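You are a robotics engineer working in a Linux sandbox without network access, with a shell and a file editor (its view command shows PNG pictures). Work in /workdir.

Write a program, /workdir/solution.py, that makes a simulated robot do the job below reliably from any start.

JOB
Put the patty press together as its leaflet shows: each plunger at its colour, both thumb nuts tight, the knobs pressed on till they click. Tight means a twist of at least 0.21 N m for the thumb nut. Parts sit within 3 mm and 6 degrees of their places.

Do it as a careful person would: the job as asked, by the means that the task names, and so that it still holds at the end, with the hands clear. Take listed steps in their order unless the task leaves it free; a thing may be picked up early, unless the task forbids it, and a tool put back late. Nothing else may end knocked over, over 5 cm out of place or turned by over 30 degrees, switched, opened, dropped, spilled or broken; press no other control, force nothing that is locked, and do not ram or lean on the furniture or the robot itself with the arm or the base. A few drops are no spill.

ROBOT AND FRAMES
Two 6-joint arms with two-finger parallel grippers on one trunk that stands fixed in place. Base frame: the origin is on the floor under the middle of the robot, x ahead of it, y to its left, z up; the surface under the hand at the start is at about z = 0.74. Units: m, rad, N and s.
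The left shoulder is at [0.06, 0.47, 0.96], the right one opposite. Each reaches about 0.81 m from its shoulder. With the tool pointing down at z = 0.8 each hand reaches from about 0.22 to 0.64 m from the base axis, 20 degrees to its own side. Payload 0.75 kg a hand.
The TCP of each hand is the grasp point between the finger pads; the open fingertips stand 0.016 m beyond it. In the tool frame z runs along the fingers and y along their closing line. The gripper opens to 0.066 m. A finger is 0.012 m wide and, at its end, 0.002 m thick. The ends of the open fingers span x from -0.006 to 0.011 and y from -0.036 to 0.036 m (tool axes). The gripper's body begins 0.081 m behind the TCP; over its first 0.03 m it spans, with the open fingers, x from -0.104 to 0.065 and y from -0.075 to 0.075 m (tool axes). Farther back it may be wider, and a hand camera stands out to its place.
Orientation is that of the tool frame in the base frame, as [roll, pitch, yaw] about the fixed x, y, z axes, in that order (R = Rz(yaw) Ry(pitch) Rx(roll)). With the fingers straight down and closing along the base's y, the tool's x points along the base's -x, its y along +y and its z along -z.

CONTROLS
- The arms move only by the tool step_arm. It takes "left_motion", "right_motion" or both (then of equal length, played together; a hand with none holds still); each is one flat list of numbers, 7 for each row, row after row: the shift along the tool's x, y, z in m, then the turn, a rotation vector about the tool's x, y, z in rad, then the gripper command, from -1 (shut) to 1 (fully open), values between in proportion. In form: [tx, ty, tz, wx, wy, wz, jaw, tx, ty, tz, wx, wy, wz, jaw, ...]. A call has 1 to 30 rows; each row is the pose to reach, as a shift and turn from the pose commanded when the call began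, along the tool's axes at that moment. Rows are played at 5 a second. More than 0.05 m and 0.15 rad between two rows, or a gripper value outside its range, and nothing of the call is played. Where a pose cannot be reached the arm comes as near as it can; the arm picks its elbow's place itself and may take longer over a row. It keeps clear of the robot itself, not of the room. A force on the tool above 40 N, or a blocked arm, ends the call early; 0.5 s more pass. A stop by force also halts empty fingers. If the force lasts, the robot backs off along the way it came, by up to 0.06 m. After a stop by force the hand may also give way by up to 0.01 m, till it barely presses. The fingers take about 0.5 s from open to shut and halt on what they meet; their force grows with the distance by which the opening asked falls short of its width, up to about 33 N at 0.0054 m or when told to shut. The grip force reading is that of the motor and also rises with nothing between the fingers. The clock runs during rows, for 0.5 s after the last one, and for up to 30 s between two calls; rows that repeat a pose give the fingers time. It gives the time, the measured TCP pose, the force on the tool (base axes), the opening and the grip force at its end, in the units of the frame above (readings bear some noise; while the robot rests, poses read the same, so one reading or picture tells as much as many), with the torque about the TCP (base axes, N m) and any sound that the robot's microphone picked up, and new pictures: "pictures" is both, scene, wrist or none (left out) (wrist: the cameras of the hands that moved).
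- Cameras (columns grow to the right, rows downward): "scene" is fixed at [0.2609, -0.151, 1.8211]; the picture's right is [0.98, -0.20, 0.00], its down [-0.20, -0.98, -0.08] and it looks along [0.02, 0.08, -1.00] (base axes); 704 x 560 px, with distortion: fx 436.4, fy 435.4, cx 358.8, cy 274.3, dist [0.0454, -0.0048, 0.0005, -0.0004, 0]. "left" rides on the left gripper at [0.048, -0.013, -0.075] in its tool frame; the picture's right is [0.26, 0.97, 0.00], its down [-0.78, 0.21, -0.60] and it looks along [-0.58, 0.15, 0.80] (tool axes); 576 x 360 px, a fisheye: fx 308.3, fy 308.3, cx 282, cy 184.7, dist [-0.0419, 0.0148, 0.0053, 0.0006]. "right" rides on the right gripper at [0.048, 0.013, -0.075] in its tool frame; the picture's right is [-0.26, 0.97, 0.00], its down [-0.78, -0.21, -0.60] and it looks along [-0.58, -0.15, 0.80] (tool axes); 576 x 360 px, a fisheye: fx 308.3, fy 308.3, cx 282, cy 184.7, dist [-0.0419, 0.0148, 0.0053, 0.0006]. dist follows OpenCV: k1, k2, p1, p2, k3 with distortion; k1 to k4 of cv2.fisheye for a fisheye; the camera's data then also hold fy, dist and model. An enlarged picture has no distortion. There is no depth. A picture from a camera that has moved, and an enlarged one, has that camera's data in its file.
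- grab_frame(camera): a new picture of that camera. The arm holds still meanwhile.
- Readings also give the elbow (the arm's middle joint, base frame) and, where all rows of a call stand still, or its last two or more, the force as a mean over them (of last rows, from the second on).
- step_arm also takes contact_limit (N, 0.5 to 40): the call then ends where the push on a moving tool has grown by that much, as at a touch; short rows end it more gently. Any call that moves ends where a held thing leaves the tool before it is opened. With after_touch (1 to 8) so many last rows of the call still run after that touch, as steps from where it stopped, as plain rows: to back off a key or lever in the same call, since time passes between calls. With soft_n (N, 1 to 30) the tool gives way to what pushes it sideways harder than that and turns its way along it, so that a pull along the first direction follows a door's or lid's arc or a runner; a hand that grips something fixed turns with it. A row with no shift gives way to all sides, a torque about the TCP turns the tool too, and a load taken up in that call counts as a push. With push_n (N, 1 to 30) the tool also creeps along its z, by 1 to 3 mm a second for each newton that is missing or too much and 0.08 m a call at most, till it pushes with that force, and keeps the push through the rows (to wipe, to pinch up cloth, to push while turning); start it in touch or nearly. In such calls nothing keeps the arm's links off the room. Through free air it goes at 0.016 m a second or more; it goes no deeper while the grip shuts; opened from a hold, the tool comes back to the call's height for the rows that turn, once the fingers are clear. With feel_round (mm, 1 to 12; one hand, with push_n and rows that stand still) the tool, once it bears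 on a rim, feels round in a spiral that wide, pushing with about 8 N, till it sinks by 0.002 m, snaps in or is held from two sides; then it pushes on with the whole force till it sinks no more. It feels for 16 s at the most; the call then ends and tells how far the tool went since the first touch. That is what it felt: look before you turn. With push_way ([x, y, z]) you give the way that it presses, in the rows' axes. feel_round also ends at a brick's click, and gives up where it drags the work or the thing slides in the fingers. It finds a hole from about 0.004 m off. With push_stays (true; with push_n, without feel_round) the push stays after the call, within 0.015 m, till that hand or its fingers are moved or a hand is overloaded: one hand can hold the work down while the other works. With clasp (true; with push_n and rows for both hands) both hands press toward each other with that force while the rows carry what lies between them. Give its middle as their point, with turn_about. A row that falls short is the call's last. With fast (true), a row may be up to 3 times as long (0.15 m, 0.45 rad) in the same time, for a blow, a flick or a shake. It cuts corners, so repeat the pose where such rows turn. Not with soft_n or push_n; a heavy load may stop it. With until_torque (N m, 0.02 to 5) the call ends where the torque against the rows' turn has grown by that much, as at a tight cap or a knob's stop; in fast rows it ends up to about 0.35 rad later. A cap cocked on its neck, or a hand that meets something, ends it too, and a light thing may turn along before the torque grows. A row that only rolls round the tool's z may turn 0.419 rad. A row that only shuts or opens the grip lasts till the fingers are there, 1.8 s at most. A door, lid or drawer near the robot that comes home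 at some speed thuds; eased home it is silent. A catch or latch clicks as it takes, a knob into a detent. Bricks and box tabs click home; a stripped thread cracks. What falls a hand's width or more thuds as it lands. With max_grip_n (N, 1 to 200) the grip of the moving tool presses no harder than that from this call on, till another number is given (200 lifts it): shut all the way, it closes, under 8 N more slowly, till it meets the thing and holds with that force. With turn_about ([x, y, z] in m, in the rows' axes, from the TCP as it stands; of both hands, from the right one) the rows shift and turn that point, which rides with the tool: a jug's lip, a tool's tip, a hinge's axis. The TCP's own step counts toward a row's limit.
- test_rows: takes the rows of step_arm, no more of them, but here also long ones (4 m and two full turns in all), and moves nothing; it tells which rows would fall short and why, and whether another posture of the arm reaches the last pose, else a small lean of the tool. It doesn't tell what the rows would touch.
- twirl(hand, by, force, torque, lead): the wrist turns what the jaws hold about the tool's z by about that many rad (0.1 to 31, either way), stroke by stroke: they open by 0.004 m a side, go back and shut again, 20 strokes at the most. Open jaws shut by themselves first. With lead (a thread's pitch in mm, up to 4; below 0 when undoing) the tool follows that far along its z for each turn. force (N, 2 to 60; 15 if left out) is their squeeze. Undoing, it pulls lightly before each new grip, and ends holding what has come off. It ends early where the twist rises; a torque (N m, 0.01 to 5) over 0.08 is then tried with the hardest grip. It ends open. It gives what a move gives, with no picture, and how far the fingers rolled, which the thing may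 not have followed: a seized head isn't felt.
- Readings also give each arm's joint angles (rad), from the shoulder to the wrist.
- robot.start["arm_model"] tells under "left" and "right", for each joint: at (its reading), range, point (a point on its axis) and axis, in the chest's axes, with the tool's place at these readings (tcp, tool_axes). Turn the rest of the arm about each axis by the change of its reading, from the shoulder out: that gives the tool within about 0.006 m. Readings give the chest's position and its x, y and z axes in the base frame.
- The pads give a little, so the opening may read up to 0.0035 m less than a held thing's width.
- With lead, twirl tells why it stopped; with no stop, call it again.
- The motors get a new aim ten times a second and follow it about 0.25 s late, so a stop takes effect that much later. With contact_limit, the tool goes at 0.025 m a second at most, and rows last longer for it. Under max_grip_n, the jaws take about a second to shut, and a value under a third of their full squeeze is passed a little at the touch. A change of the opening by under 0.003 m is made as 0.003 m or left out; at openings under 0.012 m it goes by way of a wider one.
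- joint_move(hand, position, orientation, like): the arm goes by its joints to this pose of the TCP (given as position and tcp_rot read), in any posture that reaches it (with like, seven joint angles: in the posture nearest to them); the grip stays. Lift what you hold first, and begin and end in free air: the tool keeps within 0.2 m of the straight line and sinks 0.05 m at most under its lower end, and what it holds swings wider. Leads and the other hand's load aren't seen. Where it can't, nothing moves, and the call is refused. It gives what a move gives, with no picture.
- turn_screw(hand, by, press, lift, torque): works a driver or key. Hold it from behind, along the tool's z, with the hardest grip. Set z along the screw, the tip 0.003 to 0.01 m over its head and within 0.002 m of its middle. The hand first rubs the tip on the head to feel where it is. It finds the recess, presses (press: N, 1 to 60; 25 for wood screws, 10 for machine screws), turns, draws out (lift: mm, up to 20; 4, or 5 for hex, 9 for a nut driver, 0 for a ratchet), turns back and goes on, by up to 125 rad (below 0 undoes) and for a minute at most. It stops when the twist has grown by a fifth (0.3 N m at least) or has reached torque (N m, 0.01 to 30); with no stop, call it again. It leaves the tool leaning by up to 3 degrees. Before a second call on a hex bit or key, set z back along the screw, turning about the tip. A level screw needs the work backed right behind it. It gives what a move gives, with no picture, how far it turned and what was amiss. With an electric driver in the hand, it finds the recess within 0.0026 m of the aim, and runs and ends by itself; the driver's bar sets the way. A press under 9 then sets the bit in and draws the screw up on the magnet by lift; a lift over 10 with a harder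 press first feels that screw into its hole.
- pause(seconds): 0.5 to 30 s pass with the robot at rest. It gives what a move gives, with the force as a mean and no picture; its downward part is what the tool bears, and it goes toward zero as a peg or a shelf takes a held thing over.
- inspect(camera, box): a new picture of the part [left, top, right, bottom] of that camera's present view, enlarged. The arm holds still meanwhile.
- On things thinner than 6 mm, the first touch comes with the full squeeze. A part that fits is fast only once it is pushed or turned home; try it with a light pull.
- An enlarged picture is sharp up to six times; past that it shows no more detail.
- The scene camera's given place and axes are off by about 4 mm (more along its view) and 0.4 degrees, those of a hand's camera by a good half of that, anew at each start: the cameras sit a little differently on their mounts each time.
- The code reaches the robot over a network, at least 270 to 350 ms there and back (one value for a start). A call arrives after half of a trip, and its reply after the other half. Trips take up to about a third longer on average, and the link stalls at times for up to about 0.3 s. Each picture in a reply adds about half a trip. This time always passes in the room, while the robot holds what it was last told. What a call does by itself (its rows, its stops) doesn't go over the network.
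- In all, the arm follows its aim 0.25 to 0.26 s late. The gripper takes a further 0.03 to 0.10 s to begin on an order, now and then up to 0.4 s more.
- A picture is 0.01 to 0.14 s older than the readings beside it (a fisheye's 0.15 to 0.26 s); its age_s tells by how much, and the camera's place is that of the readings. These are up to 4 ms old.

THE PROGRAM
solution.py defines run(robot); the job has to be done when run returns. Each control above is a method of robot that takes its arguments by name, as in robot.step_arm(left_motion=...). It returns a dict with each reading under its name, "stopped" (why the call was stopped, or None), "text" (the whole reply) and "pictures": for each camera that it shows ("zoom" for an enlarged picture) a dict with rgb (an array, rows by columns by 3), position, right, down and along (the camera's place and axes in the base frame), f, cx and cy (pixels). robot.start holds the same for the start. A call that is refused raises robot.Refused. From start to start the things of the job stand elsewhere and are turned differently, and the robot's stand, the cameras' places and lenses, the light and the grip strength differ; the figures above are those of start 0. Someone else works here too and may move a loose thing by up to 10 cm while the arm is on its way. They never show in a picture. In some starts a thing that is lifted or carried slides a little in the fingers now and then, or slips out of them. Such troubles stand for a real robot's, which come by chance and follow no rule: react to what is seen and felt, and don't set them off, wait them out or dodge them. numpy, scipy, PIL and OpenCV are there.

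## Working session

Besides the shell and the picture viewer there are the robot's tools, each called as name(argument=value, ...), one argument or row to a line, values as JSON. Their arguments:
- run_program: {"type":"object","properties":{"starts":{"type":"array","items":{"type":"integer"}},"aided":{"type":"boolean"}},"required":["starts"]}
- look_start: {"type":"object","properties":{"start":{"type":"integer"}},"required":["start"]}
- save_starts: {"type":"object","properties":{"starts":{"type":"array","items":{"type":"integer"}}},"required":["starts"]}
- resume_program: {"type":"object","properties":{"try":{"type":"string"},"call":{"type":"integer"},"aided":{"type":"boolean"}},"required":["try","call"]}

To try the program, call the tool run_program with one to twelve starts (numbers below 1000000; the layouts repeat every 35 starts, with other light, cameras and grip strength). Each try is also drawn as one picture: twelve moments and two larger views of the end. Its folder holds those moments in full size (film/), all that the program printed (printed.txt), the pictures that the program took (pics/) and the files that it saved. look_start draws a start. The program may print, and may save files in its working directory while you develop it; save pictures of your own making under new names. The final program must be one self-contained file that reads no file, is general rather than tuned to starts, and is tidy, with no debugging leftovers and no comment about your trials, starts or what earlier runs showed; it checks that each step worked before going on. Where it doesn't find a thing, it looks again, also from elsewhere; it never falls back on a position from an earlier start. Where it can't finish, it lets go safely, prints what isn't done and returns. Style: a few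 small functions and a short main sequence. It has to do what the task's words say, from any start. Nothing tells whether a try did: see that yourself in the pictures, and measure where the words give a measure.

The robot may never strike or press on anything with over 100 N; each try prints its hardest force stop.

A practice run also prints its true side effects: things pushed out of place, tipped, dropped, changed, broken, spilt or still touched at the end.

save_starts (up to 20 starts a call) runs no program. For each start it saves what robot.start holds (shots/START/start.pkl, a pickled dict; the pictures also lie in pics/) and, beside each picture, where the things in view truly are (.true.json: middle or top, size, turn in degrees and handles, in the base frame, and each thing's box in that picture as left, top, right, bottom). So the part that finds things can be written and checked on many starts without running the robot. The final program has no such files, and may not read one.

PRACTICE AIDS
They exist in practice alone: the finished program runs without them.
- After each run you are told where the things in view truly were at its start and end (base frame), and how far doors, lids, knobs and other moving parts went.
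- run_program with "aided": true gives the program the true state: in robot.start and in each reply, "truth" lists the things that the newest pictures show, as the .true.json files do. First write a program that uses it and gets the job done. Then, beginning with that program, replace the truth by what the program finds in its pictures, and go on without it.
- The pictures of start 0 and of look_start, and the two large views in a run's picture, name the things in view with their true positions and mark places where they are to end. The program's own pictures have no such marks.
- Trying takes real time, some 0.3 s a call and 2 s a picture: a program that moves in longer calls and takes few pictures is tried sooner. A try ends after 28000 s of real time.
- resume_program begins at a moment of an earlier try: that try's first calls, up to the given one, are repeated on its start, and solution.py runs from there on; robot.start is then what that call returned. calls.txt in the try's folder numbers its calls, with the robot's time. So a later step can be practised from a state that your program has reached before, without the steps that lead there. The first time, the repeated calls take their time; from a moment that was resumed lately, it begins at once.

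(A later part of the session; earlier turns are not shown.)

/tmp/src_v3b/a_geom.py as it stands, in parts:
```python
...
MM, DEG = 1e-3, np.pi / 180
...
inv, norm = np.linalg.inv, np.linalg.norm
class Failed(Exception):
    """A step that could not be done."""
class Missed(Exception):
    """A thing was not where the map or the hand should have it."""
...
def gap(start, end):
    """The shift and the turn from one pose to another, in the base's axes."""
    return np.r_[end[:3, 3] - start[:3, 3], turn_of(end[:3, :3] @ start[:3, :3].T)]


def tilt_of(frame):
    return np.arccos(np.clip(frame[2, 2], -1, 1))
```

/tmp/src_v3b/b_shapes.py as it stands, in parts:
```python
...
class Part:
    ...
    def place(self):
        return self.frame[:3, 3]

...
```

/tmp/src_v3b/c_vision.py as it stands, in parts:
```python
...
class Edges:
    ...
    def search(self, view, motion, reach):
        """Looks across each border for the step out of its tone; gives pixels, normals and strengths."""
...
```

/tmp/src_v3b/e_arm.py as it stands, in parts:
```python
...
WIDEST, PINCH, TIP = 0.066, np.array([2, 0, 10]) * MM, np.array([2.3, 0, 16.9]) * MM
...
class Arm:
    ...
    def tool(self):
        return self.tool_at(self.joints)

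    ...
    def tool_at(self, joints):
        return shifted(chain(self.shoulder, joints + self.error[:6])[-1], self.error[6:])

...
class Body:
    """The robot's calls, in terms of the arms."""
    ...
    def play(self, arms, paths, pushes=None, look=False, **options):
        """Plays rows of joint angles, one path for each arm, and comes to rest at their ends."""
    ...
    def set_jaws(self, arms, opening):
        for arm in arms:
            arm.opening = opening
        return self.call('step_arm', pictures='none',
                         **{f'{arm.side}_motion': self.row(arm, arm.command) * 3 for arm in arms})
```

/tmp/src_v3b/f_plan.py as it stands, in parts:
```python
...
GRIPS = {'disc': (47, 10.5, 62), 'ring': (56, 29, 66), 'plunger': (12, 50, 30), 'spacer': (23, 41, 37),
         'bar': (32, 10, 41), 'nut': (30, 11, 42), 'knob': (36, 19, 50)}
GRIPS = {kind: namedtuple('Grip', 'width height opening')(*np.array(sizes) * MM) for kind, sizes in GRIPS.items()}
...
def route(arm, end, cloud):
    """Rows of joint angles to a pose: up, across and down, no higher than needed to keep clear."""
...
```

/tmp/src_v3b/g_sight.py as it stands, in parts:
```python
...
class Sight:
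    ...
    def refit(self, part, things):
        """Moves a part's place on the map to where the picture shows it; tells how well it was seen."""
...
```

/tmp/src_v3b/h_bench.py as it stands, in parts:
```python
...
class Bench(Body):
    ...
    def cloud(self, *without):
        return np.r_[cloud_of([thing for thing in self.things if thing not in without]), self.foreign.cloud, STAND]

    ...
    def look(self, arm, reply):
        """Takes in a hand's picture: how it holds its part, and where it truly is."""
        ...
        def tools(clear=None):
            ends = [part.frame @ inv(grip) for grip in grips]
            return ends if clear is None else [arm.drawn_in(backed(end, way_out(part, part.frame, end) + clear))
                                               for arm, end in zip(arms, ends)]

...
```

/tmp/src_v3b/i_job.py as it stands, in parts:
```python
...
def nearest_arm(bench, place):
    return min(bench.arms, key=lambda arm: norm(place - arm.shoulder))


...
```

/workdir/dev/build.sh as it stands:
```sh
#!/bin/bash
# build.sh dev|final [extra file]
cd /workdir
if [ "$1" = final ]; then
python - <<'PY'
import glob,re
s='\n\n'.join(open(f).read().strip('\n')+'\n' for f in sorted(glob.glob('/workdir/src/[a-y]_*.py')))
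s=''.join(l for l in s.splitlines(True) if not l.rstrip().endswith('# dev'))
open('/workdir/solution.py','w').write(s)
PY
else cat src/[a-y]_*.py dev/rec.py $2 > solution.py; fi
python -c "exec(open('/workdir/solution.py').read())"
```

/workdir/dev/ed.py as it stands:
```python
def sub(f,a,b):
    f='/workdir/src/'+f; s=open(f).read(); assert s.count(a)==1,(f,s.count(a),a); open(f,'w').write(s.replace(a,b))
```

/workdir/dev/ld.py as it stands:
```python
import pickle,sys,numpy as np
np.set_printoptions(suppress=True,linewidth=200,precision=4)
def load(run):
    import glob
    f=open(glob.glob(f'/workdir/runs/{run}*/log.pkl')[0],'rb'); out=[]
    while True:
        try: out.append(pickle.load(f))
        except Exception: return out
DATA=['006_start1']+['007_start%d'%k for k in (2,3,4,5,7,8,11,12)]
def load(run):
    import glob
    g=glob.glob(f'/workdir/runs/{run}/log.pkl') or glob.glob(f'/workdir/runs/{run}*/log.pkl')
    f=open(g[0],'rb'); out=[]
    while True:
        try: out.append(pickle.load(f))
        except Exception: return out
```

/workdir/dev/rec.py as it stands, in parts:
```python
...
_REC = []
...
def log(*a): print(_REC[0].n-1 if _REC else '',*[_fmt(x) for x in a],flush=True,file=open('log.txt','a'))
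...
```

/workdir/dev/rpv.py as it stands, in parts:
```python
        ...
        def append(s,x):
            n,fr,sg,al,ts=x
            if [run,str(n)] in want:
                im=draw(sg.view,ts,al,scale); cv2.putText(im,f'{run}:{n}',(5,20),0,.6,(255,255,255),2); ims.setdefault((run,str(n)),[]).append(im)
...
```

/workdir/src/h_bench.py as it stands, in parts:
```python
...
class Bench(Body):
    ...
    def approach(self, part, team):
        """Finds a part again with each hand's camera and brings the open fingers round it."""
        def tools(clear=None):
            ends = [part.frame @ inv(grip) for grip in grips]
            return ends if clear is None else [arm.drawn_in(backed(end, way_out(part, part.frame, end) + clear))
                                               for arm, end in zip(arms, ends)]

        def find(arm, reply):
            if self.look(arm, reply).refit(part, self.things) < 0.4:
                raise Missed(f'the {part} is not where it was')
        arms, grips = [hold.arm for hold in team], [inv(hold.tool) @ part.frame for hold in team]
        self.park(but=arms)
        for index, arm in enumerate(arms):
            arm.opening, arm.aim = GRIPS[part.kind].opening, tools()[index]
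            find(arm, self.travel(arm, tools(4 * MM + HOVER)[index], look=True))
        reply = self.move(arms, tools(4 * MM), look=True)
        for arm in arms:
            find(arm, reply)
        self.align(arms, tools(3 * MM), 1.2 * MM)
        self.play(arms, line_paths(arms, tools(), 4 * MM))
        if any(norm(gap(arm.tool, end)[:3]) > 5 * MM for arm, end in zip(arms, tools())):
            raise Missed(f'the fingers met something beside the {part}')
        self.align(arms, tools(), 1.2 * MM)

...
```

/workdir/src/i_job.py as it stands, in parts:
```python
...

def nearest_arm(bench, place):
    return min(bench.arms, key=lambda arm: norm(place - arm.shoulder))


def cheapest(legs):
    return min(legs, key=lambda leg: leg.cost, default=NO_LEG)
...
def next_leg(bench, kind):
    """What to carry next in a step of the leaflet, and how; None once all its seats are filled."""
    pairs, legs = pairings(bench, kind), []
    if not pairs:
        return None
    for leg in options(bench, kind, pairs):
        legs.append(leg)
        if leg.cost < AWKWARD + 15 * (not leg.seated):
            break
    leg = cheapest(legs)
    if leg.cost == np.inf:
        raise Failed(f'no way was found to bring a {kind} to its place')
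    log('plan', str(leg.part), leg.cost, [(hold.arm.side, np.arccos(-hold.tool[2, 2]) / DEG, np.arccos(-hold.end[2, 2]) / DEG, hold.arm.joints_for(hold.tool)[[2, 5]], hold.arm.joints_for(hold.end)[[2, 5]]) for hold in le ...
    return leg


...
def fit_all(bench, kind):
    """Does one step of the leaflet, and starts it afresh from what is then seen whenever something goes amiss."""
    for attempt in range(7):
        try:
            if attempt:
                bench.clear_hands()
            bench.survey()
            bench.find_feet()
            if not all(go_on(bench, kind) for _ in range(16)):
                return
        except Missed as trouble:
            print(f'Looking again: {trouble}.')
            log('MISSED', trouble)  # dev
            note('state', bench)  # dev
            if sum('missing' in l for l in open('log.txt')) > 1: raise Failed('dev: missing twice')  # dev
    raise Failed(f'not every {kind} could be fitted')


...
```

```bash
cd /workdir && grep -H -B3 "TEXT.*held thing left" runs/*/log.txt | cut -c1-200; grep -H "not in the hand\|shifted in" runs/*/log.txt | cut -c1-200; ls -d runs/*/ | wc -l
```

```text
runs/018_start0/log.txt-201 align 0 [[-0.29 0.03 -1.11 -1.26 4.68 -1.04]] [-0.72]
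runs/018_start0/log.txt-202 closed [53.90]
runs/018_start0/log.txt-203 route 20.22 6
runs/018_start0/log.txt:204 TEXT [heard: thud stopped in row 10 (left hand): the held thing left the tool; the commanded pose is now the measured one]
--
runs/018_start10/log.txt-537 align 0 [[-0.37 -0.43 0.35 -2.89 2.91 -0.16]] [-0.45]
runs/018_start10/log.txt-538 closed [28.90]
runs/018_start10/log.txt-539 route 21.33 7
runs/018_start10/log.txt:540 TEXT [stopped in row 6 (right hand): the held thing left the tool; the commanded pose is now the measured one]
--
runs/018_start10/log.txt-762 align 4 [[-0.10 1.78 -0.39 2.34 0.28 -0.76]] [0.31]
runs/018_start10/log.txt-767 stroke 120.00 [0.02 -0.07 -0.00 0.10] 28.10 [0.13 -0.98 -0.15] true [0.469, -0.143, 0.828] tilt 180 yaw -164.0
runs/018_start10/log.txt-774 align 4 [[-1.00 0.88 -0.09 2.55 2.49 1.61]] [1.06]
runs/018_start10/log.txt:779 TEXT [stopped in row 6 (right hand): the held thing left the tool; the commanded pose is now the measured one]
--
runs/018_start5/log.txt-700 align 1 [[0.32 0.67 -1.00 5.48 4.06 1.99]] [-0.16]
runs/018_start5/log.txt-705 stroke 120.00 [0.01 0.03 0.11 0.14] 28.60 [2.10 -1.26 1.03] true [0.47, 0.042, 0.828] tilt 0 yaw -94.0
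runs/018_start5/log.txt-711 align 3 [[0.49 0.25 0.68 2.69 3.21 0.78]] [0.70]
runs/018_start5/log.txt:715 TEXT [stopped in row 10 (right hand): the held thing left the tool; the commanded pose is now the measured one]
--
runs/018_start5/log.txt-732 align 0 [[-0.41 -0.13 0.37 1.17 2.33 3.41]] [1.52]
runs/018_start5/log.txt-737 stroke 120.00 [0.11 0.14 0.13 0.04] 27.90 [6.29 3.47 1.82] true [0.458, -0.196, 0.828] tilt 0 yaw -176.0
runs/018_start5/log.txt-740 align 0 [[-0.21 -0.12 0.22 2.15 0.61 -1.31]] [1.64]
runs/018_start5/log.txt:743 TEXT [stopped in row 6 (right hand): the held thing left the tool; the commanded pose is now the measured one]
--
runs/024_start10/log.txt-359 align 3 [[-0.56 0.67 -0.18 4.73 3.23 4.20] [-0.90 0.27 -0.23 1.83 4.22 0.55]] [-0.96 -0.30]
runs/024_start10/log.txt-362 align 1 [[0.31 0.23 0.54 -1.32 2.08 -1.49] [-0.08 -0.66 1.46 1.26 4.03 -6.62]] [-0.16 0.99]
runs/024_start10/log.txt-363 closed [31.60 32.00]
runs/024_start10/log.txt:365 TEXT [stopped in row 6 (left hand): the held thing left the tool; the commanded pose is now the measured one]
runs/013_start2/log.txt:126 MISSED the ring is not in the hand
73
```

```bash
cd /workdir && for f in runs/02[24]_*/log.txt; do grep " grip " $f | python3 -c "
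import sys,re
for l in sys.stdin:
    v=[float(x) for x in re.findall(r'\[([^\]]*)\]',l)[1].split()]
    q=float(re.search(r' ([\d.]+) \[',l).group(1))
    if max(abs(x) for x in v[:3])>4 or max(abs(x) for x in v[3:5])>4 or q<0.5: print('$f'[5:-8],l.strip())
"; done
```

```text
022_start1 147 grip ring 0.23 [448] [0.64 0.64 1.47 -1.98 -1.18 0.01]
022_start1 148 grip ring 0.28 [451] [0.09 -1.86 -2.68 -1.51 -0.47 0.04]
022_start1 152 grip ring 0.51 [420] [0.18 -0.40 -8.78 1.86 1.45 0.05]
022_start11 94 grip ring 0.41 [320] [-2.88 0.10 -1.80 1.18 5.95 0.02]
022_start11 95 grip ring 0.40 [316] [-0.82 0.15 -0.39 0.56 1.57 -0.01]
022_start11 102 grip ring 0.59 [316] [-3.66 1.21 0.66 1.35 4.85 -0.09]
022_start11 280 grip green plunger 0.02 [132] [-1.28 -1.50 -0.41 -0.80 0.69 -0.02]
022_start11 281 grip green plunger 0.05 [132] [-0.70 -0.02 -0.37 -0.34 0.47 -0.01]
022_start11 288 grip green plunger 0.07 [136] [-1.20 -1.29 -0.37 -0.61 0.57 -0.01]
022_start11 289 grip green plunger 0.11 [129] [-0.65 -0.26 -0.17 -0.12 0.29 -0.01]
022_start11 296 grip green plunger 0.13 [130] [-0.24 -1.03 -0.24 -0.47 0.26 0.00]
022_start11 297 grip green plunger 0.13 [124] [-0.45 -0.09 -0.34 -0.62 0.56 -0.02]
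022_start11 303 grip green plunger 0.15 [131] [-0.59 -1.50 -0.81 -0.85 0.62 -0.01]
022_start11 304 grip green plunger 0.15 [126] [-0.87 -0.59 -0.70 -1.27 1.02 -0.04]
022_start11 312 grip green plunger 0.18 [122] [-0.56 -0.60 -0.55 -0.81 0.66 -0.04]
022_start11 313 grip green plunger 0.16 [123] [-0.35 -1.19 -0.77 -1.23 0.69 -0.01]
022_start11 322 grip green plunger 0.19 [122] [0.14 0.53 -0.19 0.53 -0.09 -0.01]
022_start11 323 grip green plunger 0.19 [126] [0.08 -0.05 -0.03 0.09 -0.01 -0.00]
022_start11 333 grip green plunger 0.17 [118] [-0.17 0.26 -0.00 -0.43 0.24 -0.01]
022_start11 334 grip green plunger 0.17 [119] [-0.15 -0.54 0.02 -0.33 0.10 0.01]
022_start11 342 grip green plunger 0.20 [127] [-0.20 -1.14 -0.03 -0.49 0.15 0.00]
022_start11 343 grip green plunger 0.19 [120] [0.39 0.76 0.27 0.18 -0.25 0.01]
022_start11 351 grip green plunger 0.19 [125] [-0.65 -1.21 -0.31 -0.74 0.52 -0.01]
022_start11 352 grip green plunger 0.19 [124] [0.37 0.46 -0.06 0.32 -0.30 -0.00]
022_start11 360 grip green plunger 0.20 [118] [-0.44 -0.31 0.08 -0.60 0.31 -0.01]
022_start11 361 grip green plunger 0.19 [118] [-0.14 -0.38 0.08 -0.31 0.10 0.00]
022_start11 369 grip green plunger 0.21 [118] [-1.43 -1.67 -0.50 -1.35 0.97 -0.01]
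022_start11 370 grip green plunger 0.21 [118] [0.56 0.35 -0.08 0.15 -0.22 -0.00]
022_start11 378 grip green plunger 0.21 [118] [-0.26 -0.26 0.04 -0.01 0.04 0.00]
022_start11 379 grip green plunger 0.21 [118] [-0.06 -0.03 0.02 -0.04 0.00 -0.00]
022_start3 153 grip ring 0.52 [495] [-0.91 -3.62 6.41 -2.88 2.05 -0.19]
022_start4 54 grip disc 0.81 [87] [-0.39 0.57 0.32 3.89 5.89 0.02]
022_start9 290 grip spacer 0.48 [114] [0.23 -0.43 -0.52 -0.27 -0.51 0.01]
024_start0 395 grip bar 0.96 [339] [0.12 0.44 -5.94 2.94 0.21 0.01]
024_start0 395 grip bar 0.97 [282] [-0.09 0.35 6.66 3.02 -0.11 -0.12]
024_start0 407 grip bar 0.88 [379] [0.36 0.94 -4.28 2.18 -0.02 0.13]
024_start0 407 grip bar 0.94 [274] [0.10 0.21 4.44 1.93 -0.33 0.01]
024_start0 853 grip red knob 0.99 [79] [1.86 -0.65 -5.55 -0.68 0.65 -0.02]
024_start12 159 grip green plunger 0.89 [103] [0.87 -0.72 -15.35 -0.71 -0.78 0.00]
024_start7 150 grip ring 0.65 [367] [-2.12 2.09 6.43 -0.87 -0.80 0.01]
```

```bash
cd /workdir && cat > dev/nuts.py <<'E'
import sys,re,glob
for pat in sys.argv[1:]:
  for d in sorted(glob.glob(f'/workdir/runs/{pat}')):
    out=[]
    for l in open(d+'/log.txt'):
        m=re.search(r'yaw (-?[\d.]+)',l)
        if 'placed nut' in l: y0=float(m.group(1)); out.append('\n   '+l.split()[5]+' '); tot=0
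        elif ' stroke ' in l:
            w=l.split(); tot+=float(w[2])
            if w[3]=='True': out.append(f'[{tot:.0f} M{w[6][:-1]} prev{(y0-float(m.group(1)))%360:.0f}]')
        elif ' tighten ' in l: out.append('('+' '.join(l.split()[2:5])+')')
    print(d[-12:],' '.join(out))
E
python dev/nuts.py '024_*' | cut -c1-200; grep -n -i "nut" runs/024_start6/printed.txt | head; ls runs/024_start6
```

```text
s/024_start0 
   10.25]  (left 12.01 110.00) [2165 M-0.23 prev11] (left 12.01 110.00) [2173 M-0.43 prev12] 
   8.37]  (right 15.98 120.00) [2175 M-0.36 prev9] (right 15.96 120.00) [2187 M-0.37 prev9]
/024_start10 
   7.35]  (left 8.04 110.00) [2176 M-0.41 prev9] (left 8.12 110.00) [2178 M-0.19 prev13] 
   7.20]  (right 15.99 120.00) [2169 M-0.39 prev13] (right 16.01 120.00) [2177 M-0.37 prev13]
/024_start12 
   6.11]  (right 36.11 90.00) [2175 M-0.38 prev7] (right 36.23 90.00) [2194 M-0.30 prev11] 
   8.20]  (left 16.00 120.00) [2177 M-0.31 prev13] (left 15.92 120.00) [2260 M-0.28 prev15] (left 15.90 120.00) [2281 M-0.20 prev16]
/024_start13 
   8.42]  (right 20.08 90.00) [2172 M-0.32 prev9] (right 20.19 90.00) [2183 M-0.33 prev10] 
   7.03]  (left 19.93 130.00) [2185 M-0.41 prev8] (left 19.88 130.00) [2205 M-0.23 prev12]
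s/024_start2 
   6.92]  (left 36.02 100.00) [2310 M-0.31 prev16] (left 36.08 100.00) [2320 M-0.33 prev15] 
   8.43]  (right 12.06 110.00) [2193 M-0.19 prev23] (right 12.07 110.00) [2197 M-0.41 prev24]
s/024_start5 
   6.86]  (left 28.06 100.00) [2162 M-0.25 prev10] (left 28.10 100.00) [2189 M-0.30 prev15] 
   7.03]  (right 15.95 120.00) [2304 M-0.38 prev126] (right 15.97 120.00) [2306 M-0.17 prev129]
s/024_start6 
   6.70]  (left 7.99 110.00) [2182 M-0.27 prev8] (left 8.04 110.00) [2186 M-0.26 prev11] 
   6.37]  (right 15.94 120.00) [2172 M-0.16 prev11] (right 15.93 120.00) [2182 M-0.20 prev11]
s/024_start7 
   8.54]  (right 39.98 100.00) [2189 M-0.41 prev25] (right 40.07 100.00) [2190 M-0.32 prev27] 
   5.67]  (left 12.02 110.00) [2177 M-0.43 prev13] (left 12.12 110.00) [2178 M-0.26 prev14]
calls.txt
film
film.png
log.pkl
log.txt
pics
printed.txt
solution.py
```

```bash
cd /workdir/dev && python - <<'E'
from ed import sub
sub('h_bench',"""            if self.look(arm, reply).refit(part, self.things) < 0.4:
                raise""","""            belief = arm.error, arm.doubt
            if self.look(arm, reply).refit(part, self.things) < 0.4:
                arm.error, arm.doubt = belief
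                raise""")
sub('h_bench',"""        if any(norm(gap(arm.tool, end)[:3]) > 5 * MM for arm, end in zip(arms, tools())):""","""        log('descent', [gap(arm.tool, end)[:3] * 1e3 for arm, end in zip(arms, tools())])  # dev
        if any(norm(gap(arm.tool, end)[:3]) > 8 * MM for arm, end in zip(arms, tools())):""")
sub('i_job',"""def nearest_arm(bench, place):
    return min(bench.arms, key=lambda arm: norm(place - arm.shoulder))


""","")
sub('i_job',"np.arccos(-hold.tool[2, 2]) / DEG, np.arccos(-hold.end[2, 2]) / DEG","180 - tilt_of(hold.tool) / DEG, 180 - tilt_of(hold.end) / DEG")
E
cat ed.py; grep -n "nearest_arm" ../src/*; cat e11.py; cat resume.sh
```

```text
def sub(f,a,b):
    f='/workdir/src/'+f; s=open(f).read(); assert s.count(a)==1,(f,s.count(a),a); open(f,'w').write(s.replace(a,b))
../src/i_job.py:36:def nearest_arm(bench, place):
def topple_leg(b,part,tilt):
    legs=[]; cloud=b.cloud(part)
    for arm in b.arms:
        start=Stances(arm,part,part.frame,cloud)
        for spot in free_spots(b,part,arm)[:5] if best_hold(start,start).arm else ():
            for yaw in HEADINGS[::3 if tilt<180 else 36]:
                t=part.resting(tilt,yaw,spot)
                if clearance([t],cloud)>.01:
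                    h=best_hold(start,Stances(arm,part,t.frame,cloud)); legs.append(Leg(h.cost,part,[h],False))
    return cheapest(legs)
def true_near(kind,p):
    return truth_of(kind,pose(carry(p.frame,p.height/2*UP)))
def redetect(b,part):
    b.parts.remove(part); note('expect',_things([part])); old=list(b.parts); b.survey()
    new=[p for p in b.parts if p not in old and (p.kind,p.tone)==(part.kind,part.tone)]
    log('EXPECT',str(part),tilt_of(part.frame)/DEG,part.place*1e3,part.frame[:3,2],true_near(part.kind,part))
    for p in new: log('   FOUND',tilt_of(p.frame)/DEG,p.place*1e3,p.frame[:3,2])
    if new: return new[0]
    b.parts.append(part); return part
def run(robot):
    robot=Rec(robot); b=Bench(robot); b.survey()
    seed=int(abs(b.base.place[1])*1e4); arm=b.arms[1]
    if HANDS:
        whole=View(robot.grab_frame(camera='scene')['pictures']['scene'])
        for roll in (0,90,-90,150):
            t=grasp_pose(np.array([.56,-.25,1.17]),.45,85*DEG)@pose(axes=turn(UP*roll*DEG)); b.joint_move(arm,t); b.set_jaws([arm],.066 if roll else .03)
            px=np.clip(whole.project(carry(t,box_shape((-110,110),(-110,110),(-290,30)))),0,whole.size)
            robot.inspect(camera='scene',box=np.r_[px.min(0),px.max(0)].astype(int).tolist()); note('hand',arm.reading,arm.width)
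        b.joint_move(arm,b.rest_pose(arm))
    b.find_feet()
    for kind in KINDS:
        try:
            part=min((p for p in b.loose if p.kind==kind),key=lambda p:norm(p.place-nearest_arm(b,p.place).shoulder))
            for tilt in RESTS[kind][-2:]:
                leg=topple_leg(b,part,tilt)
                log('TOPPLE',kind,tilt,leg.cost,[(h.arm.side,np.arccos(-h.tool[2,2])/DEG,np.arccos(-h.end[2,2])/DEG) for h in leg.team])
                if leg.cost==np.inf: break
                carry_out(b,leg); part=redetect(b,part)
            for _ in range(4):
                if tilt_of(part.frame)<.5: break
                leg=righting_leg(b,part,b.cloud(part))
                log('RIGHT',kind,leg.cost,[(h.arm.side,np.arccos(-h.tool[2,2])/DEG,np.arccos(-h.end[2,2])/DEG) for h in leg.team])
                if leg.cost==np.inf: break
                carry_out(b,leg); part=redetect(b,part)
        except Missed as e:
            log('MISSED',e); b.clear_hands(); b.survey()
    b.park()
HANDS=False; KINDS=['disc','ring','plunger','spacer','nut','knob']
#!/bin/bash
# resume.sh RUN CALL extra.py : dev build with the state noted at that call embedded
cd /workdir/dev
python - "$1" "$2" > /tmp/state.py <<'PY'
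import sys,pickle,base64
from ld import load
S=[kw['state'] for n,name,kw,r in load(sys.argv[1]) if name in('note:state','note:aligned') and n==int(sys.argv[2])]
print("import base64\nSTATE=_pk.loads(base64.b64decode(%r))"%base64.b64encode(pickle.dumps(S[-1])))
PY
cd ..; dev/build.sh dev "/tmp/state.py $3"Traceback (most recent call last):
  File "<stdin>", line 2, in <module>
  File "/workdir/dev/ed.py", line 2, in sub
    f='/workdir/src/'+f; s=open(f).read(); assert s.count(a)==1,(f,s.count(a),a); open(f,'w').write(s.replace(a,b))
                           ~~~~^^^
FileNotFoundError: [Errno 2] No such file or directory: '/workdir/src/h_bench'
```

```bash
cd /workdir/dev && sed -i "s|f='/workdir/src/'+f;|f='/workdir/src/'+f+'.py'*(not f.endswith('.py'));|" ed.py && python - <<'E'
from ed import sub
sub('h_bench',"""            if self.look(arm, reply).refit(part, self.things) < 0.4:
                raise""","""            belief = arm.error, arm.doubt
            if self.look(arm, reply).refit(part, self.things) < 0.4:
                arm.error, arm.doubt = belief
                raise""")
sub('h_bench',"""        if any(norm(gap(arm.tool, end)[:3]) > 5 * MM for arm, end in zip(arms, tools())):""","""        log('descent', [gap(arm.tool, end)[:3] * 1e3 for arm, end in zip(arms, tools())])  # dev
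        if any(norm(gap(arm.tool, end)[:3]) > 8 * MM for arm, end in zip(arms, tools())):""")
sub('i_job',"""def nearest_arm(bench, place):
    return min(bench.arms, key=lambda arm: norm(place - arm.shoulder))


""","")
sub('i_job',"np.arccos(-hold.tool[2, 2]) / DEG, np.arccos(-hold.end[2, 2]) / DEG","180 - tilt_of(hold.tool) / DEG, 180 - tilt_of(hold.end) / DEG")
sub('i_job',"""            if sum('missing' in l for l in open('log.txt')) > 1: raise Failed('dev: missing twice')  # dev
""","""            if sum('missing' in l for l in open('log.txt').readlines()[-90:]) > 1: raise Failed('dev: missing twice')  # dev
""")
E
cat > e13.py <<'E'

# ---- dev: forced slip-outs while carrying
_travel, _row, _survey = Bench.travel, Body.row, Bench.survey
DROPS, _CNT, _RNG = {}, [None], []
def row(arm, command):
    r = _row(arm, command)
    if _CNT[0] is not None:
        _CNT[0] -= 1
        if _CNT[0] < 0: r[-1] = min(1.0, 2 * (GRIPS[arm.held.kind].width + .005) / WIDEST - 1)
    return r
Body.row = staticmethod(row)
def travel(self, arm, end, look=False):
    if not _RNG:
        _RNG.append(np.random.default_rng(int(abs(self.base.place[1]) * 1e6) + SEED))
        DROPS.update({k: int(_RNG[0].integers(2)) for k in KINDS})
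    if arm.held and arm.held.kind in DROPS:
        kind = arm.held.kind; DROPS[kind] -= 1
        if DROPS[kind] < 0:
            del DROPS[kind]
            path = route(arm, end, self.cloud(arm.held)); k = int(_RNG[0].integers(0, max(2, int(len(path) * .6))))
            _CNT[0] = k
            at = arm.tool_at(path[k]) @ arm.grip
            log('DROP', str(arm.held), k, len(path), at[:3, 3] * 1e3 - (0, 0, 740))
            try: self.play([arm], [path[:k + 3]])
            finally: _CNT[0] = None
            self.set_jaws([arm], 0.0)
            raise Missed('dev drop')
    return _travel(self, arm, end, look)
Bench.travel = travel
def survey(self):
    _survey(self)
    T = [(t['name'], t['centre'], t['tilt']) for t in getattr(_REC[0], 'truth', []) if t['tilt'] > 8]
    if T: log('TRUETILT', str(T))
Bench.survey = survey
SEED, KINDS = 1, ['disc', 'ring', 'plunger', 'spacer', 'nut', 'knob']
E
cd .. && dev/build.sh dev dev/e13.py
```

```text
(no output)
```

run_program(
  starts=[14,15,16,17,18,19],
  aided=true,
)

```text
start 14: the program ran to its end; ended at 788 s after 316 calls; force stops 0; side effects: none; picture: runs/025_start14/film.png
truly, at the start (base frame, m): ejector disc middle [0.445, 0.377, 0.747], turned 23.0 degrees; mould ring middle [0.386, 0.24, 0.761], turned 58.0 degrees; red plunger middle [0.468, -0.153, 0.792], turned -83.0 degrees; ejector disc middle [0.475, 0.23, 0.747], turned -103.0 degrees; mould ring middle [0.652, 0.228, 0.761], turned -88.0 degrees; yellow plunger middle [0.374, -0.198, 0.792], turned -106.0 degrees; ejector disc middle [0.648, 0.097, 0.747], turned 123.0 degrees; mould ring middle [0.553, 0.295, 0.761], turned 80.0 degrees; green plunger middle [0.655, -0.048, 0.792], turned 33.0 degrees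; bridge bar middle [0.41, 0.048, 0.746], turned -94.0 degrees; spacer tube middle [0.342, 0.007, 0.767], turned -146.0 degrees; spacer tube middle [0.35, -0.04, 0.767], turned 164.0 degrees; red plunger knob middle [0.323, -0.271, 0.753], turned 7.0 degrees; yellow plunger knob middle [0.522, -0.286, 0.753], turned -91.0 degrees; green plunger knob middle [0.689, -0.243, 0.753], turned -65.0 degrees; thumb nut middle [0.333, 0.061, 0.747], turned -80.0 degrees
truly, at the end (base frame, m): mould ring middle [0.52, 0.026, 0.775], turned 67.0 degrees; red plunger middle [0.52, 0.092, 0.821], turned -49.0 degrees; mould ring middle [0.519, -0.041, 0.775], turned -60.0 degrees; yellow plunger middle [0.52, 0.028, 0.821], turned -68.0 degrees; ejector disc middle [0.519, -0.04, 0.761], turned 106.0 degrees; mould ring middle [0.52, 0.091, 0.775], turned 62.0 degrees; green plunger middle [0.589, -0.014, 0.761], turned 61.0 degrees; bridge bar middle [0.41, 0.048, 0.746], turned -94.0 degrees; spacer tube middle [0.342, 0.007, 0.767], turned -146.0 degrees; spacer tube middle [0.35, -0.04, 0.767], turned 164.0 degrees; red plunger knob middle [0.323, -0.271, 0.753], turned 7.0 degrees; yellow plunger knob middle [0.522, -0.286, 0.753], turned -91.0 degrees; green plunger knob middle [0.689, -0.243, 0.753], turned -65.0 degrees; thumb nut middle [0.333, 0.061, 0.747], turned -80.0 degrees; thumb nut middle [0.333, -0.098, 0.747], turned -1.0 degrees; ketchup sample middle [0.405, 0.535, 0.76], turned -90.0 degrees
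Looking again: dev drop.
Looking again: dev drop.
Looking again: dev drop.
Stopped, as no way was found to bring a plunger to its place. Not done: plunger, spacer, bar, nut, knob.

start 15: the program ran to its end; ended at 1104 s after 419 calls; force stops 0; side effects: none; picture: runs/025_start15/film.png
truly, at the start (base frame, m): ejector disc middle [0.456, 0.329, 0.747], turned -23.0 degrees; mould ring middle [0.338, 0.343, 0.761], turned 175.0 degrees; red plunger middle [0.602, -0.04, 0.792], turned -1.0 degrees; ejector disc middle [0.319, 0.18, 0.747], turned -104.0 degrees; mould ring middle [0.59, 0.131, 0.761], turned 71.0 degrees; yellow plunger middle [0.284, -0.166, 0.792], turned 39.0 degrees; ejector disc middle [0.682, 0.277, 0.747], turned 85.0 degrees; mould ring middle [0.542, 0.299, 0.761], turned 7.0 degrees; green plunger middle [0.568, -0.107, 0.792], turned -79.0 degrees; bridge bar middle [0.386, 0.078, 0.746], turned -92.0 degrees; spacer tube middle [0.376, 0.259, 0.767], turned -26.0 degrees; spacer tube middle [0.284, -0.064, 0.767], turned -113.0 degrees; red plunger knob middle [0.465, -0.162, 0.753], turned -137.0 degrees; yellow plunger knob middle [0.495, -0.243, 0.753], turned 55.0 degrees; green plunger knob middle [0.646, -0.163, 0.753], turned 123.0 degrees; thumb nut middle [0.319, 0.055, 0.747], turned -31.0 degrees
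truly, at the end (base frame, m): mould ring middle [0.471, 0.074, 0.775], turned 156.0 degrees; red plunger middle [0.47, 0.141, 0.821], turned 40.0 degrees; mould ring middle [0.47, 0.01, 0.775], turned 56.0 degrees; yellow plunger middle [0.472, 0.075, 0.821], turned 23.0 degrees; mould ring middle [0.471, 0.14, 0.775], turned -6.0 degrees; green plunger middle [0.471, 0.01, 0.821], turned -66.0 degrees; bridge bar middle [0.386, 0.078, 0.746], turned -92.0 degrees; spacer tube middle [0.47, 0.193, 0.781], turned -25.0 degrees; spacer tube middle [0.341, -0.038, 0.751], turned 163.0 degrees; red plunger knob middle [0.465, -0.162, 0.753], turned -137.0 degrees; yellow plunger knob middle [0.495, -0.243, 0.753], turned 55.0 degrees; green plunger knob middle [0.646, -0.163, 0.753], turned 123.0 degrees; thumb nut middle [0.319, 0.055, 0.747], turned -31.0 degrees; thumb nut middle [0.283, -0.01, 0.747], turned 64.0 degrees; ketchup sample middle [0.355, 0.585, 0.76], turned -90.0 degrees; burger sauce sample middle [0.355, 0.503, 0.76], turned -90.0 degrees
Looking again: dev drop.
Looking again: dev drop.
Looking again: dev drop.
Looking again: the red plunger is not where it was put.
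Stopped, as no way was found to bring a spacer to its place. Not done: spacer, bar, nut, knob.

start 16: the program ran to its end; ended at 2415 s after 938 calls; force stops 0; side effects: none; picture: runs/025_start16/film.png
truly, at the start (base frame, m): ejector disc middle [0.295, 0.326, 0.747], turned 139.0 degrees; mould ring middle [0.339, 0.203, 0.761], turned 94.0 degrees; red plunger middle [0.43, -0.248, 0.792], turned 15.0 degrees; ejector disc middle [0.415, 0.32, 0.747], turned -131.0 degrees; mould ring middle [0.42, 0.223, 0.761], turned -72.0 degrees; yellow plunger middle [0.293, -0.227, 0.792], turned -91.0 degrees; ejector disc middle [0.639, 0.259, 0.747], turned 82.0 degrees; mould ring middle [0.62, 0.04, 0.761], turned 92.0 degrees; green plunger middle [0.553, -0.271, 0.792], turned -141.0 degrees; bridge bar middle [0.361, 0.005, 0.746], turned -88.0 degrees; spacer tube middle [0.584, -0.186, 0.767], turned 74.0 degrees; spacer tube middle [0.517, 0.218, 0.767], turned -15.0 degrees; red plunger knob middle [0.338, -0.32, 0.753], turned 163.0 degrees; yellow plunger knob middle [0.447, -0.328, 0.753], turned 95.0 degrees; green plunger knob middle [0.628, -0.338, 0.753], turned 162.0 degrees; thumb nut middle [0.26, 0.044, 0.747], turned 138.0 degrees
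truly, at the end (base frame, m): mould ring middle [0.471, -0.026, 0.775], turned 162.0 degrees; red plunger middle [0.472, 0.039, 0.821], turned 11.0 degrees; mould ring middle [0.471, 0.04, 0.775], turned -86.0 degrees; yellow plunger middle [0.471, -0.025, 0.821], turned -80.0 degrees; mould ring middle [0.47, -0.093, 0.775], turned 76.0 degrees; green plunger middle [0.47, -0.092, 0.821], turned -121.0 degrees; bridge bar middle [0.47, -0.026, 0.815], turned -90.0 degrees; spacer tube middle [0.47, -0.144, 0.781], turned 88.0 degrees; spacer tube middle [0.47, 0.092, 0.781], turned -29.0 degrees; red plunger knob middle [0.472, 0.039, 0.876], turned 135.0 degrees; yellow plunger knob middle [0.471, -0.025, 0.876], turned 122.0 degrees; green plunger knob middle [0.47, -0.092, 0.876], turned -168.0 degrees; thumb nut middle [0.47, 0.092, 0.828], turned -146.0 degrees; thumb nut middle [0.469, -0.144, 0.828], turned 172.0 degrees; ketchup sample middle [0.355, 0.485, 0.76], turned -90.0 degrees; barbecue sauce sample middle [0.443, 0.485, 0.76], turned -90.0 degrees
Looking again: dev drop.
Looking again: dev drop.
Looking again: dev drop.
Looking again: dev drop.
Looking again: dev drop.
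Looking again: dev drop.
The patty press is put together.

start 17: the program ran to its end; ended at 1635 s after 693 calls; force stops 0; side effects: none; picture: runs/025_start17/film.png
truly, at the start (base frame, m): ejector disc middle [0.291, 0.314, 0.747], turned 65.0 degrees; mould ring middle [0.325, 0.194, 0.761], turned 105.0 degrees; red plunger middle [0.474, -0.221, 0.792], turned -109.0 degrees; ejector disc middle [0.421, 0.308, 0.747], turned -151.0 degrees; mould ring middle [0.667, 0.312, 0.761], turned 18.0 degrees; yellow plunger middle [0.352, -0.248, 0.792], turned 86.0 degrees; ejector disc middle [0.596, -0.049, 0.747], turned -44.0 degrees; mould ring middle [0.515, 0.314, 0.761], turned -101.0 degrees; green plunger middle [0.623, -0.145, 0.792], turned 1.0 degrees; bridge bar middle [0.374, -0.018, 0.746], turned -93.0 degrees; spacer tube middle [0.614, 0.146, 0.767], turned -46.0 degrees; spacer tube middle [0.354, -0.313, 0.767], turned 58.0 degrees; red plunger knob middle [0.292, -0.324, 0.753], turned -167.0 degrees; yellow plunger knob middle [0.434, -0.325, 0.753], turned -47.0 degrees; green plunger knob middle [0.498, -0.344, 0.753], turned -157.0 degrees; thumb nut middle [0.292, 0.079, 0.747], turned -38.0 degrees
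truly, at the end (base frame, m): mould ring middle [0.471, 0.041, 0.775], turned 100.0 degrees; red plunger middle [0.471, 0.041, 0.821], turned 110.0 degrees; mould ring middle [0.47, -0.024, 0.775], turned -15.0 degrees; yellow plunger middle [0.471, -0.024, 0.821], turned 91.0 degrees; mould ring middle [0.469, -0.092, 0.775], turned -165.0 degrees; green plunger middle [0.47, -0.092, 0.821], turned 13.0 degrees; bridge bar middle [0.374, -0.018, 0.746], turned -93.0 degrees; spacer tube middle [0.666, 0.185, 0.751], turned -58.0 degrees; spacer tube middle [0.354, -0.313, 0.767], turned 58.0 degrees; red plunger knob middle [0.292, -0.324, 0.753], turned -167.0 degrees; yellow plunger knob middle [0.434, -0.325, 0.753], turned -47.0 degrees; green plunger knob middle [0.498, -0.344, 0.753], turned -157.0 degrees; thumb nut middle [0.292, 0.079, 0.747], turned -38.0 degrees; thumb nut middle [0.302, -0.128, 0.747], turned 20.0 degrees; ketchup sample middle [0.355, 0.485, 0.76], turned -90.0 degrees; white plug middle [0.451, -0.594, 0.747], turned -90.0 degrees
Looking again: dev drop.
Looking again: the disc is not where it was.
Looking again: the disc does not go on.
Looking again: dev drop.
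Looking again: dev drop.
Looking again: dev drop.
Looking again: the spacer is not where it was.
Looking again: the spacer is not where it was.
Looking again: the spacer is not where it was.
Looking again: the spacer is not where it was.
Looking again: the spacer is not where it was.
Looking again: the spacer is not where it was.
Stopped, as not every spacer could be fitted. Not done: spacer, bar, nut, knob.

start 18: the program ran to its end; ended at 2967 s after 1141 calls; force stops 0; side effects: none; picture: runs/025_start18/film.png
truly, at the start (base frame, m): ejector disc middle [0.408, 0.441, 0.747], turned 48.0 degrees; mould ring middle [0.305, 0.276, 0.761], turned 166.0 degrees; red plunger middle [0.426, -0.062, 0.792], turned -107.0 degrees; ejector disc middle [0.309, 0.362, 0.747], turned -93.0 degrees; mould ring middle [0.609, 0.262, 0.761], turned -176.0 degrees; yellow plunger middle [0.325, -0.051, 0.792], turned -75.0 degrees; ejector disc middle [0.483, 0.332, 0.747], turned 87.0 degrees; mould ring middle [0.615, 0.149, 0.761], turned -118.0 degrees; green plunger middle [0.509, -0.061, 0.792], turned -59.0 degrees; bridge bar middle [0.384, 0.144, 0.746], turned -90.0 degrees; spacer tube middle [0.612, 0.355, 0.767], turned 70.0 degrees; spacer tube middle [0.605, -0.143, 0.767], turned 138.0 degrees; red plunger knob middle [0.297, -0.179, 0.753], turned -114.0 degrees; yellow plunger knob middle [0.379, -0.17, 0.753], turned -171.0 degrees; green plunger knob middle [0.437, -0.199, 0.753], turned -76.0 degrees; thumb nut middle [0.294, 0.145, 0.747], turned 153.0 degrees
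truly, at the end (base frame, m): mould ring middle [0.471, 0.191, 0.775], turned 170.0 degrees; red plunger middle [0.471, 0.19, 0.821], turned -32.0 degrees; mould ring middle [0.472, 0.125, 0.775], turned 169.0 degrees; yellow plunger middle [0.471, 0.124, 0.821], turned -51.0 degrees; mould ring middle [0.472, 0.06, 0.775], turned -131.0 degrees; green plunger middle [0.471, 0.06, 0.821], turned -59.0 degrees; bridge bar middle [0.471, 0.125, 0.815], turned -90.0 degrees; spacer tube middle [0.471, 0.243, 0.781], turned 52.0 degrees; spacer tube middle [0.471, 0.007, 0.781], turned 168.0 degrees; red plunger knob middle [0.471, 0.19, 0.876], turned -69.0 degrees; yellow plunger knob middle [0.471, 0.124, 0.876], turned -146.0 degrees; green plunger knob middle [0.471, 0.06, 0.876], turned -87.0 degrees; thumb nut middle [0.47, 0.243, 0.828], turned 112.0 degrees; thumb nut middle [0.471, 0.007, 0.828], turned 96.0 degrees; ketchup sample middle [0.355, 0.635, 0.76], turned -90.0 degrees; burger sauce sample middle [0.355, 0.553, 0.76], turned -90.0 degrees
Looking again: dev drop.
Looking again: stopped in row 5 (left hand): the held thing left the tool; the commanded pose is now the measured one.
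Looking again: dev drop.
Looking again: dev drop.
Looking again: dev drop.
Looking again: dev drop.
Looking again: the nut is not where it was.
Looking again: stopped in row 6 (left hand): the held thing left the tool; the commanded pose is now the measured one.
Looking again: dev drop.
The patty press is put together.

start 19: the program ran to its end; ended at 801 s after 291 calls; force stops 0; side effects: none; picture: runs/025_start19/film.png
truly, at the start (base frame, m): ejector disc middle [0.397, 0.329, 0.747], turned 23.0 degrees; mould ring middle [0.305, 0.179, 0.761], turned -155.0 degrees; red plunger middle [0.495, -0.209, 0.792], turned -151.0 degrees; ejector disc middle [0.392, 0.233, 0.747], turned -61.0 degrees; mould ring middle [0.605, -0.046, 0.761], turned -84.0 degrees; yellow plunger middle [0.403, -0.21, 0.792], turned 72.0 degrees; ejector disc middle [0.582, 0.089, 0.747], turned -76.0 degrees; mould ring middle [0.517, 0.223, 0.761], turned -84.0 degrees; green plunger middle [0.622, -0.135, 0.792], turned 95.0 degrees; bridge bar middle [0.37, -0.019, 0.746], turned -95.0 degrees; spacer tube middle [0.384, 0.161, 0.767], turned -152.0 degrees; spacer tube middle [0.565, -0.132, 0.767], turned -149.0 degrees; red plunger knob middle [0.34, -0.295, 0.753], turned -56.0 degrees; yellow plunger knob middle [0.459, -0.305, 0.753], turned 79.0 degrees; green plunger knob middle [0.647, -0.214, 0.753], turned 138.0 degrees; thumb nut middle [0.296, 0.074, 0.747], turned -105.0 degrees
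truly, at the end (base frame, m): ejector disc middle [0.471, -0.025, 0.761], turned -93.0 degrees; mould ring middle [0.47, -0.026, 0.775], turned -124.0 degrees; red plunger middle [0.387, -0.192, 0.759], turned -88.0 degrees; ejector disc middle [0.47, 0.042, 0.761], turned -60.0 degrees; mould ring middle [0.471, -0.09, 0.775], turned -140.0 degrees; yellow plunger middle [0.402, -0.21, 0.792], turned 73.0 degrees; mould ring middle [0.469, 0.042, 0.775], turned -101.0 degrees; green plunger middle [0.472, -0.09, 0.821], turned 107.0 degrees; bridge bar middle [0.37, -0.019, 0.746], turned -95.0 degrees; spacer tube middle [0.384, 0.161, 0.767], turned -152.0 degrees; spacer tube middle [0.565, -0.132, 0.767], turned -149.0 degrees; red plunger knob middle [0.34, -0.295, 0.753], turned -56.0 degrees; yellow plunger knob middle [0.459, -0.305, 0.753], turned 79.0 degrees; green plunger knob middle [0.647, -0.214, 0.753], turned 138.0 degrees; thumb nut middle [0.296, 0.074, 0.747], turned -105.0 degrees; thumb nut middle [0.308, -0.164, 0.747], turned 101.0 degrees
Looking again: dev drop.
Looking again: dev drop.
Looking again: dev drop.
Looking again: a plunger is missing.
Looking again: a plunger is missing.
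Stopped, as dev: missing twice. Not done: plunger, spacer, bar, nut, knob.
```

```bash
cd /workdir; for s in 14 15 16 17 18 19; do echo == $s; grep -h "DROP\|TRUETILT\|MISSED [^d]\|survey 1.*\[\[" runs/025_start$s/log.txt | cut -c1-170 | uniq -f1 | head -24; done
```

```text
== 14
32 DROP disc 6 13 [583.83 33.37 76.16]
132 DROP ring 4 21 [646.85 239.01 105.84]
216 TRUETILT [('mould ring', [0.519, -0.041, 0.775], 180)]
224 DROP green plunger 4 15 [643.17 -44.68 124.84]
239 survey 17 [0.52 0.03 0.74] [[green plunger 102.00 [634.92 -38.21 765.27]]]
239 TRUETILT [('mould ring', [0.519, -0.041, 0.775], 180), ('green plunger', [0.587, -0.015, 0.762], 92)]
267 survey 17 [0.52 0.03 0.74] [[green plunger 102.00 [632.72 -36.78 765.27]]]
267 TRUETILT [('mould ring', [0.519, -0.041, 0.775], 180), ('green plunger', [0.587, -0.015, 0.762], 92)]
== 15
49 DROP disc 11 22 [483.95 201.43 122.38]
137 DROP ring 8 25 [371.82 316.04 130.02]
241 DROP yellow plunger 7 20 [302.47 -129.71 140.89]
256 survey 17 [0.46 0.09 0.74] [[spacer 90.00 [325.64 -51.53 751.30]]]
256 TRUETILT [('spacer tube', [0.341, -0.038, 0.751], 90)]
348 MISSED the red plunger is not where it was put
361 survey 17 [0.46 0.09 0.74] [[red plunger 0.36 [462.64 152.02 769.04]] [spacer 90.00 [325.54 -51.49 751.30]]]
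361 TRUETILT [('spacer tube', [0.341, -0.038, 0.751], 90)]
394 survey 17 [0.46 0.09 0.74] [[spacer 90.00 [325.54 -51.49 751.30]]]
394 TRUETILT [('spacer tube', [0.341, -0.038, 0.751], 90)]
== 16
29 DROP disc 0 23 [628.49 265.94 22.09]
142 DROP ring 2 24 [333.79 210.14 69.02]
233 DROP red plunger 2 23 [431.02 -242.47 74.35]
329 DROP spacer 0 13 [573.69 -178.44 24.41]
628 DROP nut 9 17 [366.60 -136.39 145.23]
643 TRUETILT [('white plug', [0.451, -0.594, 0.747], 90)]
853 DROP green knob 3 19 [620.33 -328.69 109.89]
== 17
26 DROP disc 12 25 [528.35 -58.48 104.35]
41 TRUETILT [('ejector disc', [0.54, -0.059, 0.754], 19)]
43 MISSED the disc is not where it was
56 TRUETILT [('ejector disc', [0.54, -0.059, 0.754], 19)]
201 MISSED the disc does not go on
332 DROP ring 1 22 [669.98 316.19 39.24]
444 DROP red plunger 1 24 [481.22 -213.34 46.11]
458 survey 17 [0.47 -0.02 0.74] [[red plunger 102.00 [454.42 -265.07 765.27]]]
458 TRUETILT [('red plunger', [0.399, -0.278, 0.755], 102)]
497 survey 17 [0.47 -0.02 0.74] [[red plunger 102.00 [569.85 -283.95 765.27]]]
497 TRUETILT [('red plunger', [0.52, -0.265, 0.755], 102)]
597 DROP spacer 5 13 [609.41 147.49 98.63]
612 TRUETILT [('spacer tube', [0.666, 0.185, 0.751], 90), ('white plug', [0.451, -0.594, 0.747], 90)]
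614 MISSED the spacer is not where it was
627 TRUETILT [('spacer tube', [0.666, 0.185, 0.751], 90)]
629 MISSED the spacer is not where it was
642 TRUETILT [('spacer tube', [0.666, 0.185, 0.751], 90), ('white plug', [0.451, -0.594, 0.747], 90)]
644 MISSED the spacer is not where it was
657 TRUETILT [('spacer tube', [0.666, 0.185, 0.751], 90), ('white plug', [0.451, -0.594, 0.747], 90)]
659 MISSED the spacer is not where it was
672 TRUETILT [('spacer tube', [0.666, 0.185, 0.751], 90), ('white plug', [0.451, -0.594, 0.747], 90)]
674 MISSED the spacer is not where it was
687 TRUETILT [('spacer tube', [0.666, 0.185, 0.751], 90), ('white plug', [0.451, -0.594, 0.747], 90)]
689 MISSED the spacer is not where it was
== 18
29 DROP disc 8 22 [508.33 277.59 122.38]
57 MISSED stopped in row 5 (left hand): the held thing left the tool; the commanded pose is now the measured one
71 survey 17 [0.48 0.13 0.74] [[disc 0.81 [479.16 62.32 754.64]]]
165 DROP ring 7 14 [543.91 178.67 76.50]
269 DROP red plunger 9 23 [439.39 -18.09 200.50]
284 survey 17 [0.48 0.13 0.74] [[red plunger 102.00 [435.85 -84.74 765.27]]]
284 TRUETILT [('red plunger', [0.442, -0.136, 0.755], 102)]
419 DROP spacer 2 15 [617.01 -140.07 70.17]
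568 DROP nut 7 15 [340.98 27.48 117.33]
815 MISSED the nut is not where it was
843 MISSED stopped in row 6 (left hand): the held thing left the tool; the commanded pose is now the measured one
1009 DROP yellow knob 6 12 [370.78 -46.41 39.43]
== 19
29 DROP disc 4 17 [585.40 93.01 99.24]
138 DROP ring 1 18 [308.45 182.48 58.60]
236 DROP red plunger 4 23 [501.75 -199.75 133.93]
263 TRUETILT [('red plunger', [0.387, -0.192, 0.759], 96)]
263 MISSED a plunger is missing
288 TRUETILT [('red plunger', [0.387, -0.192, 0.759], 96)]
288 MISSED a plunger is missing
```

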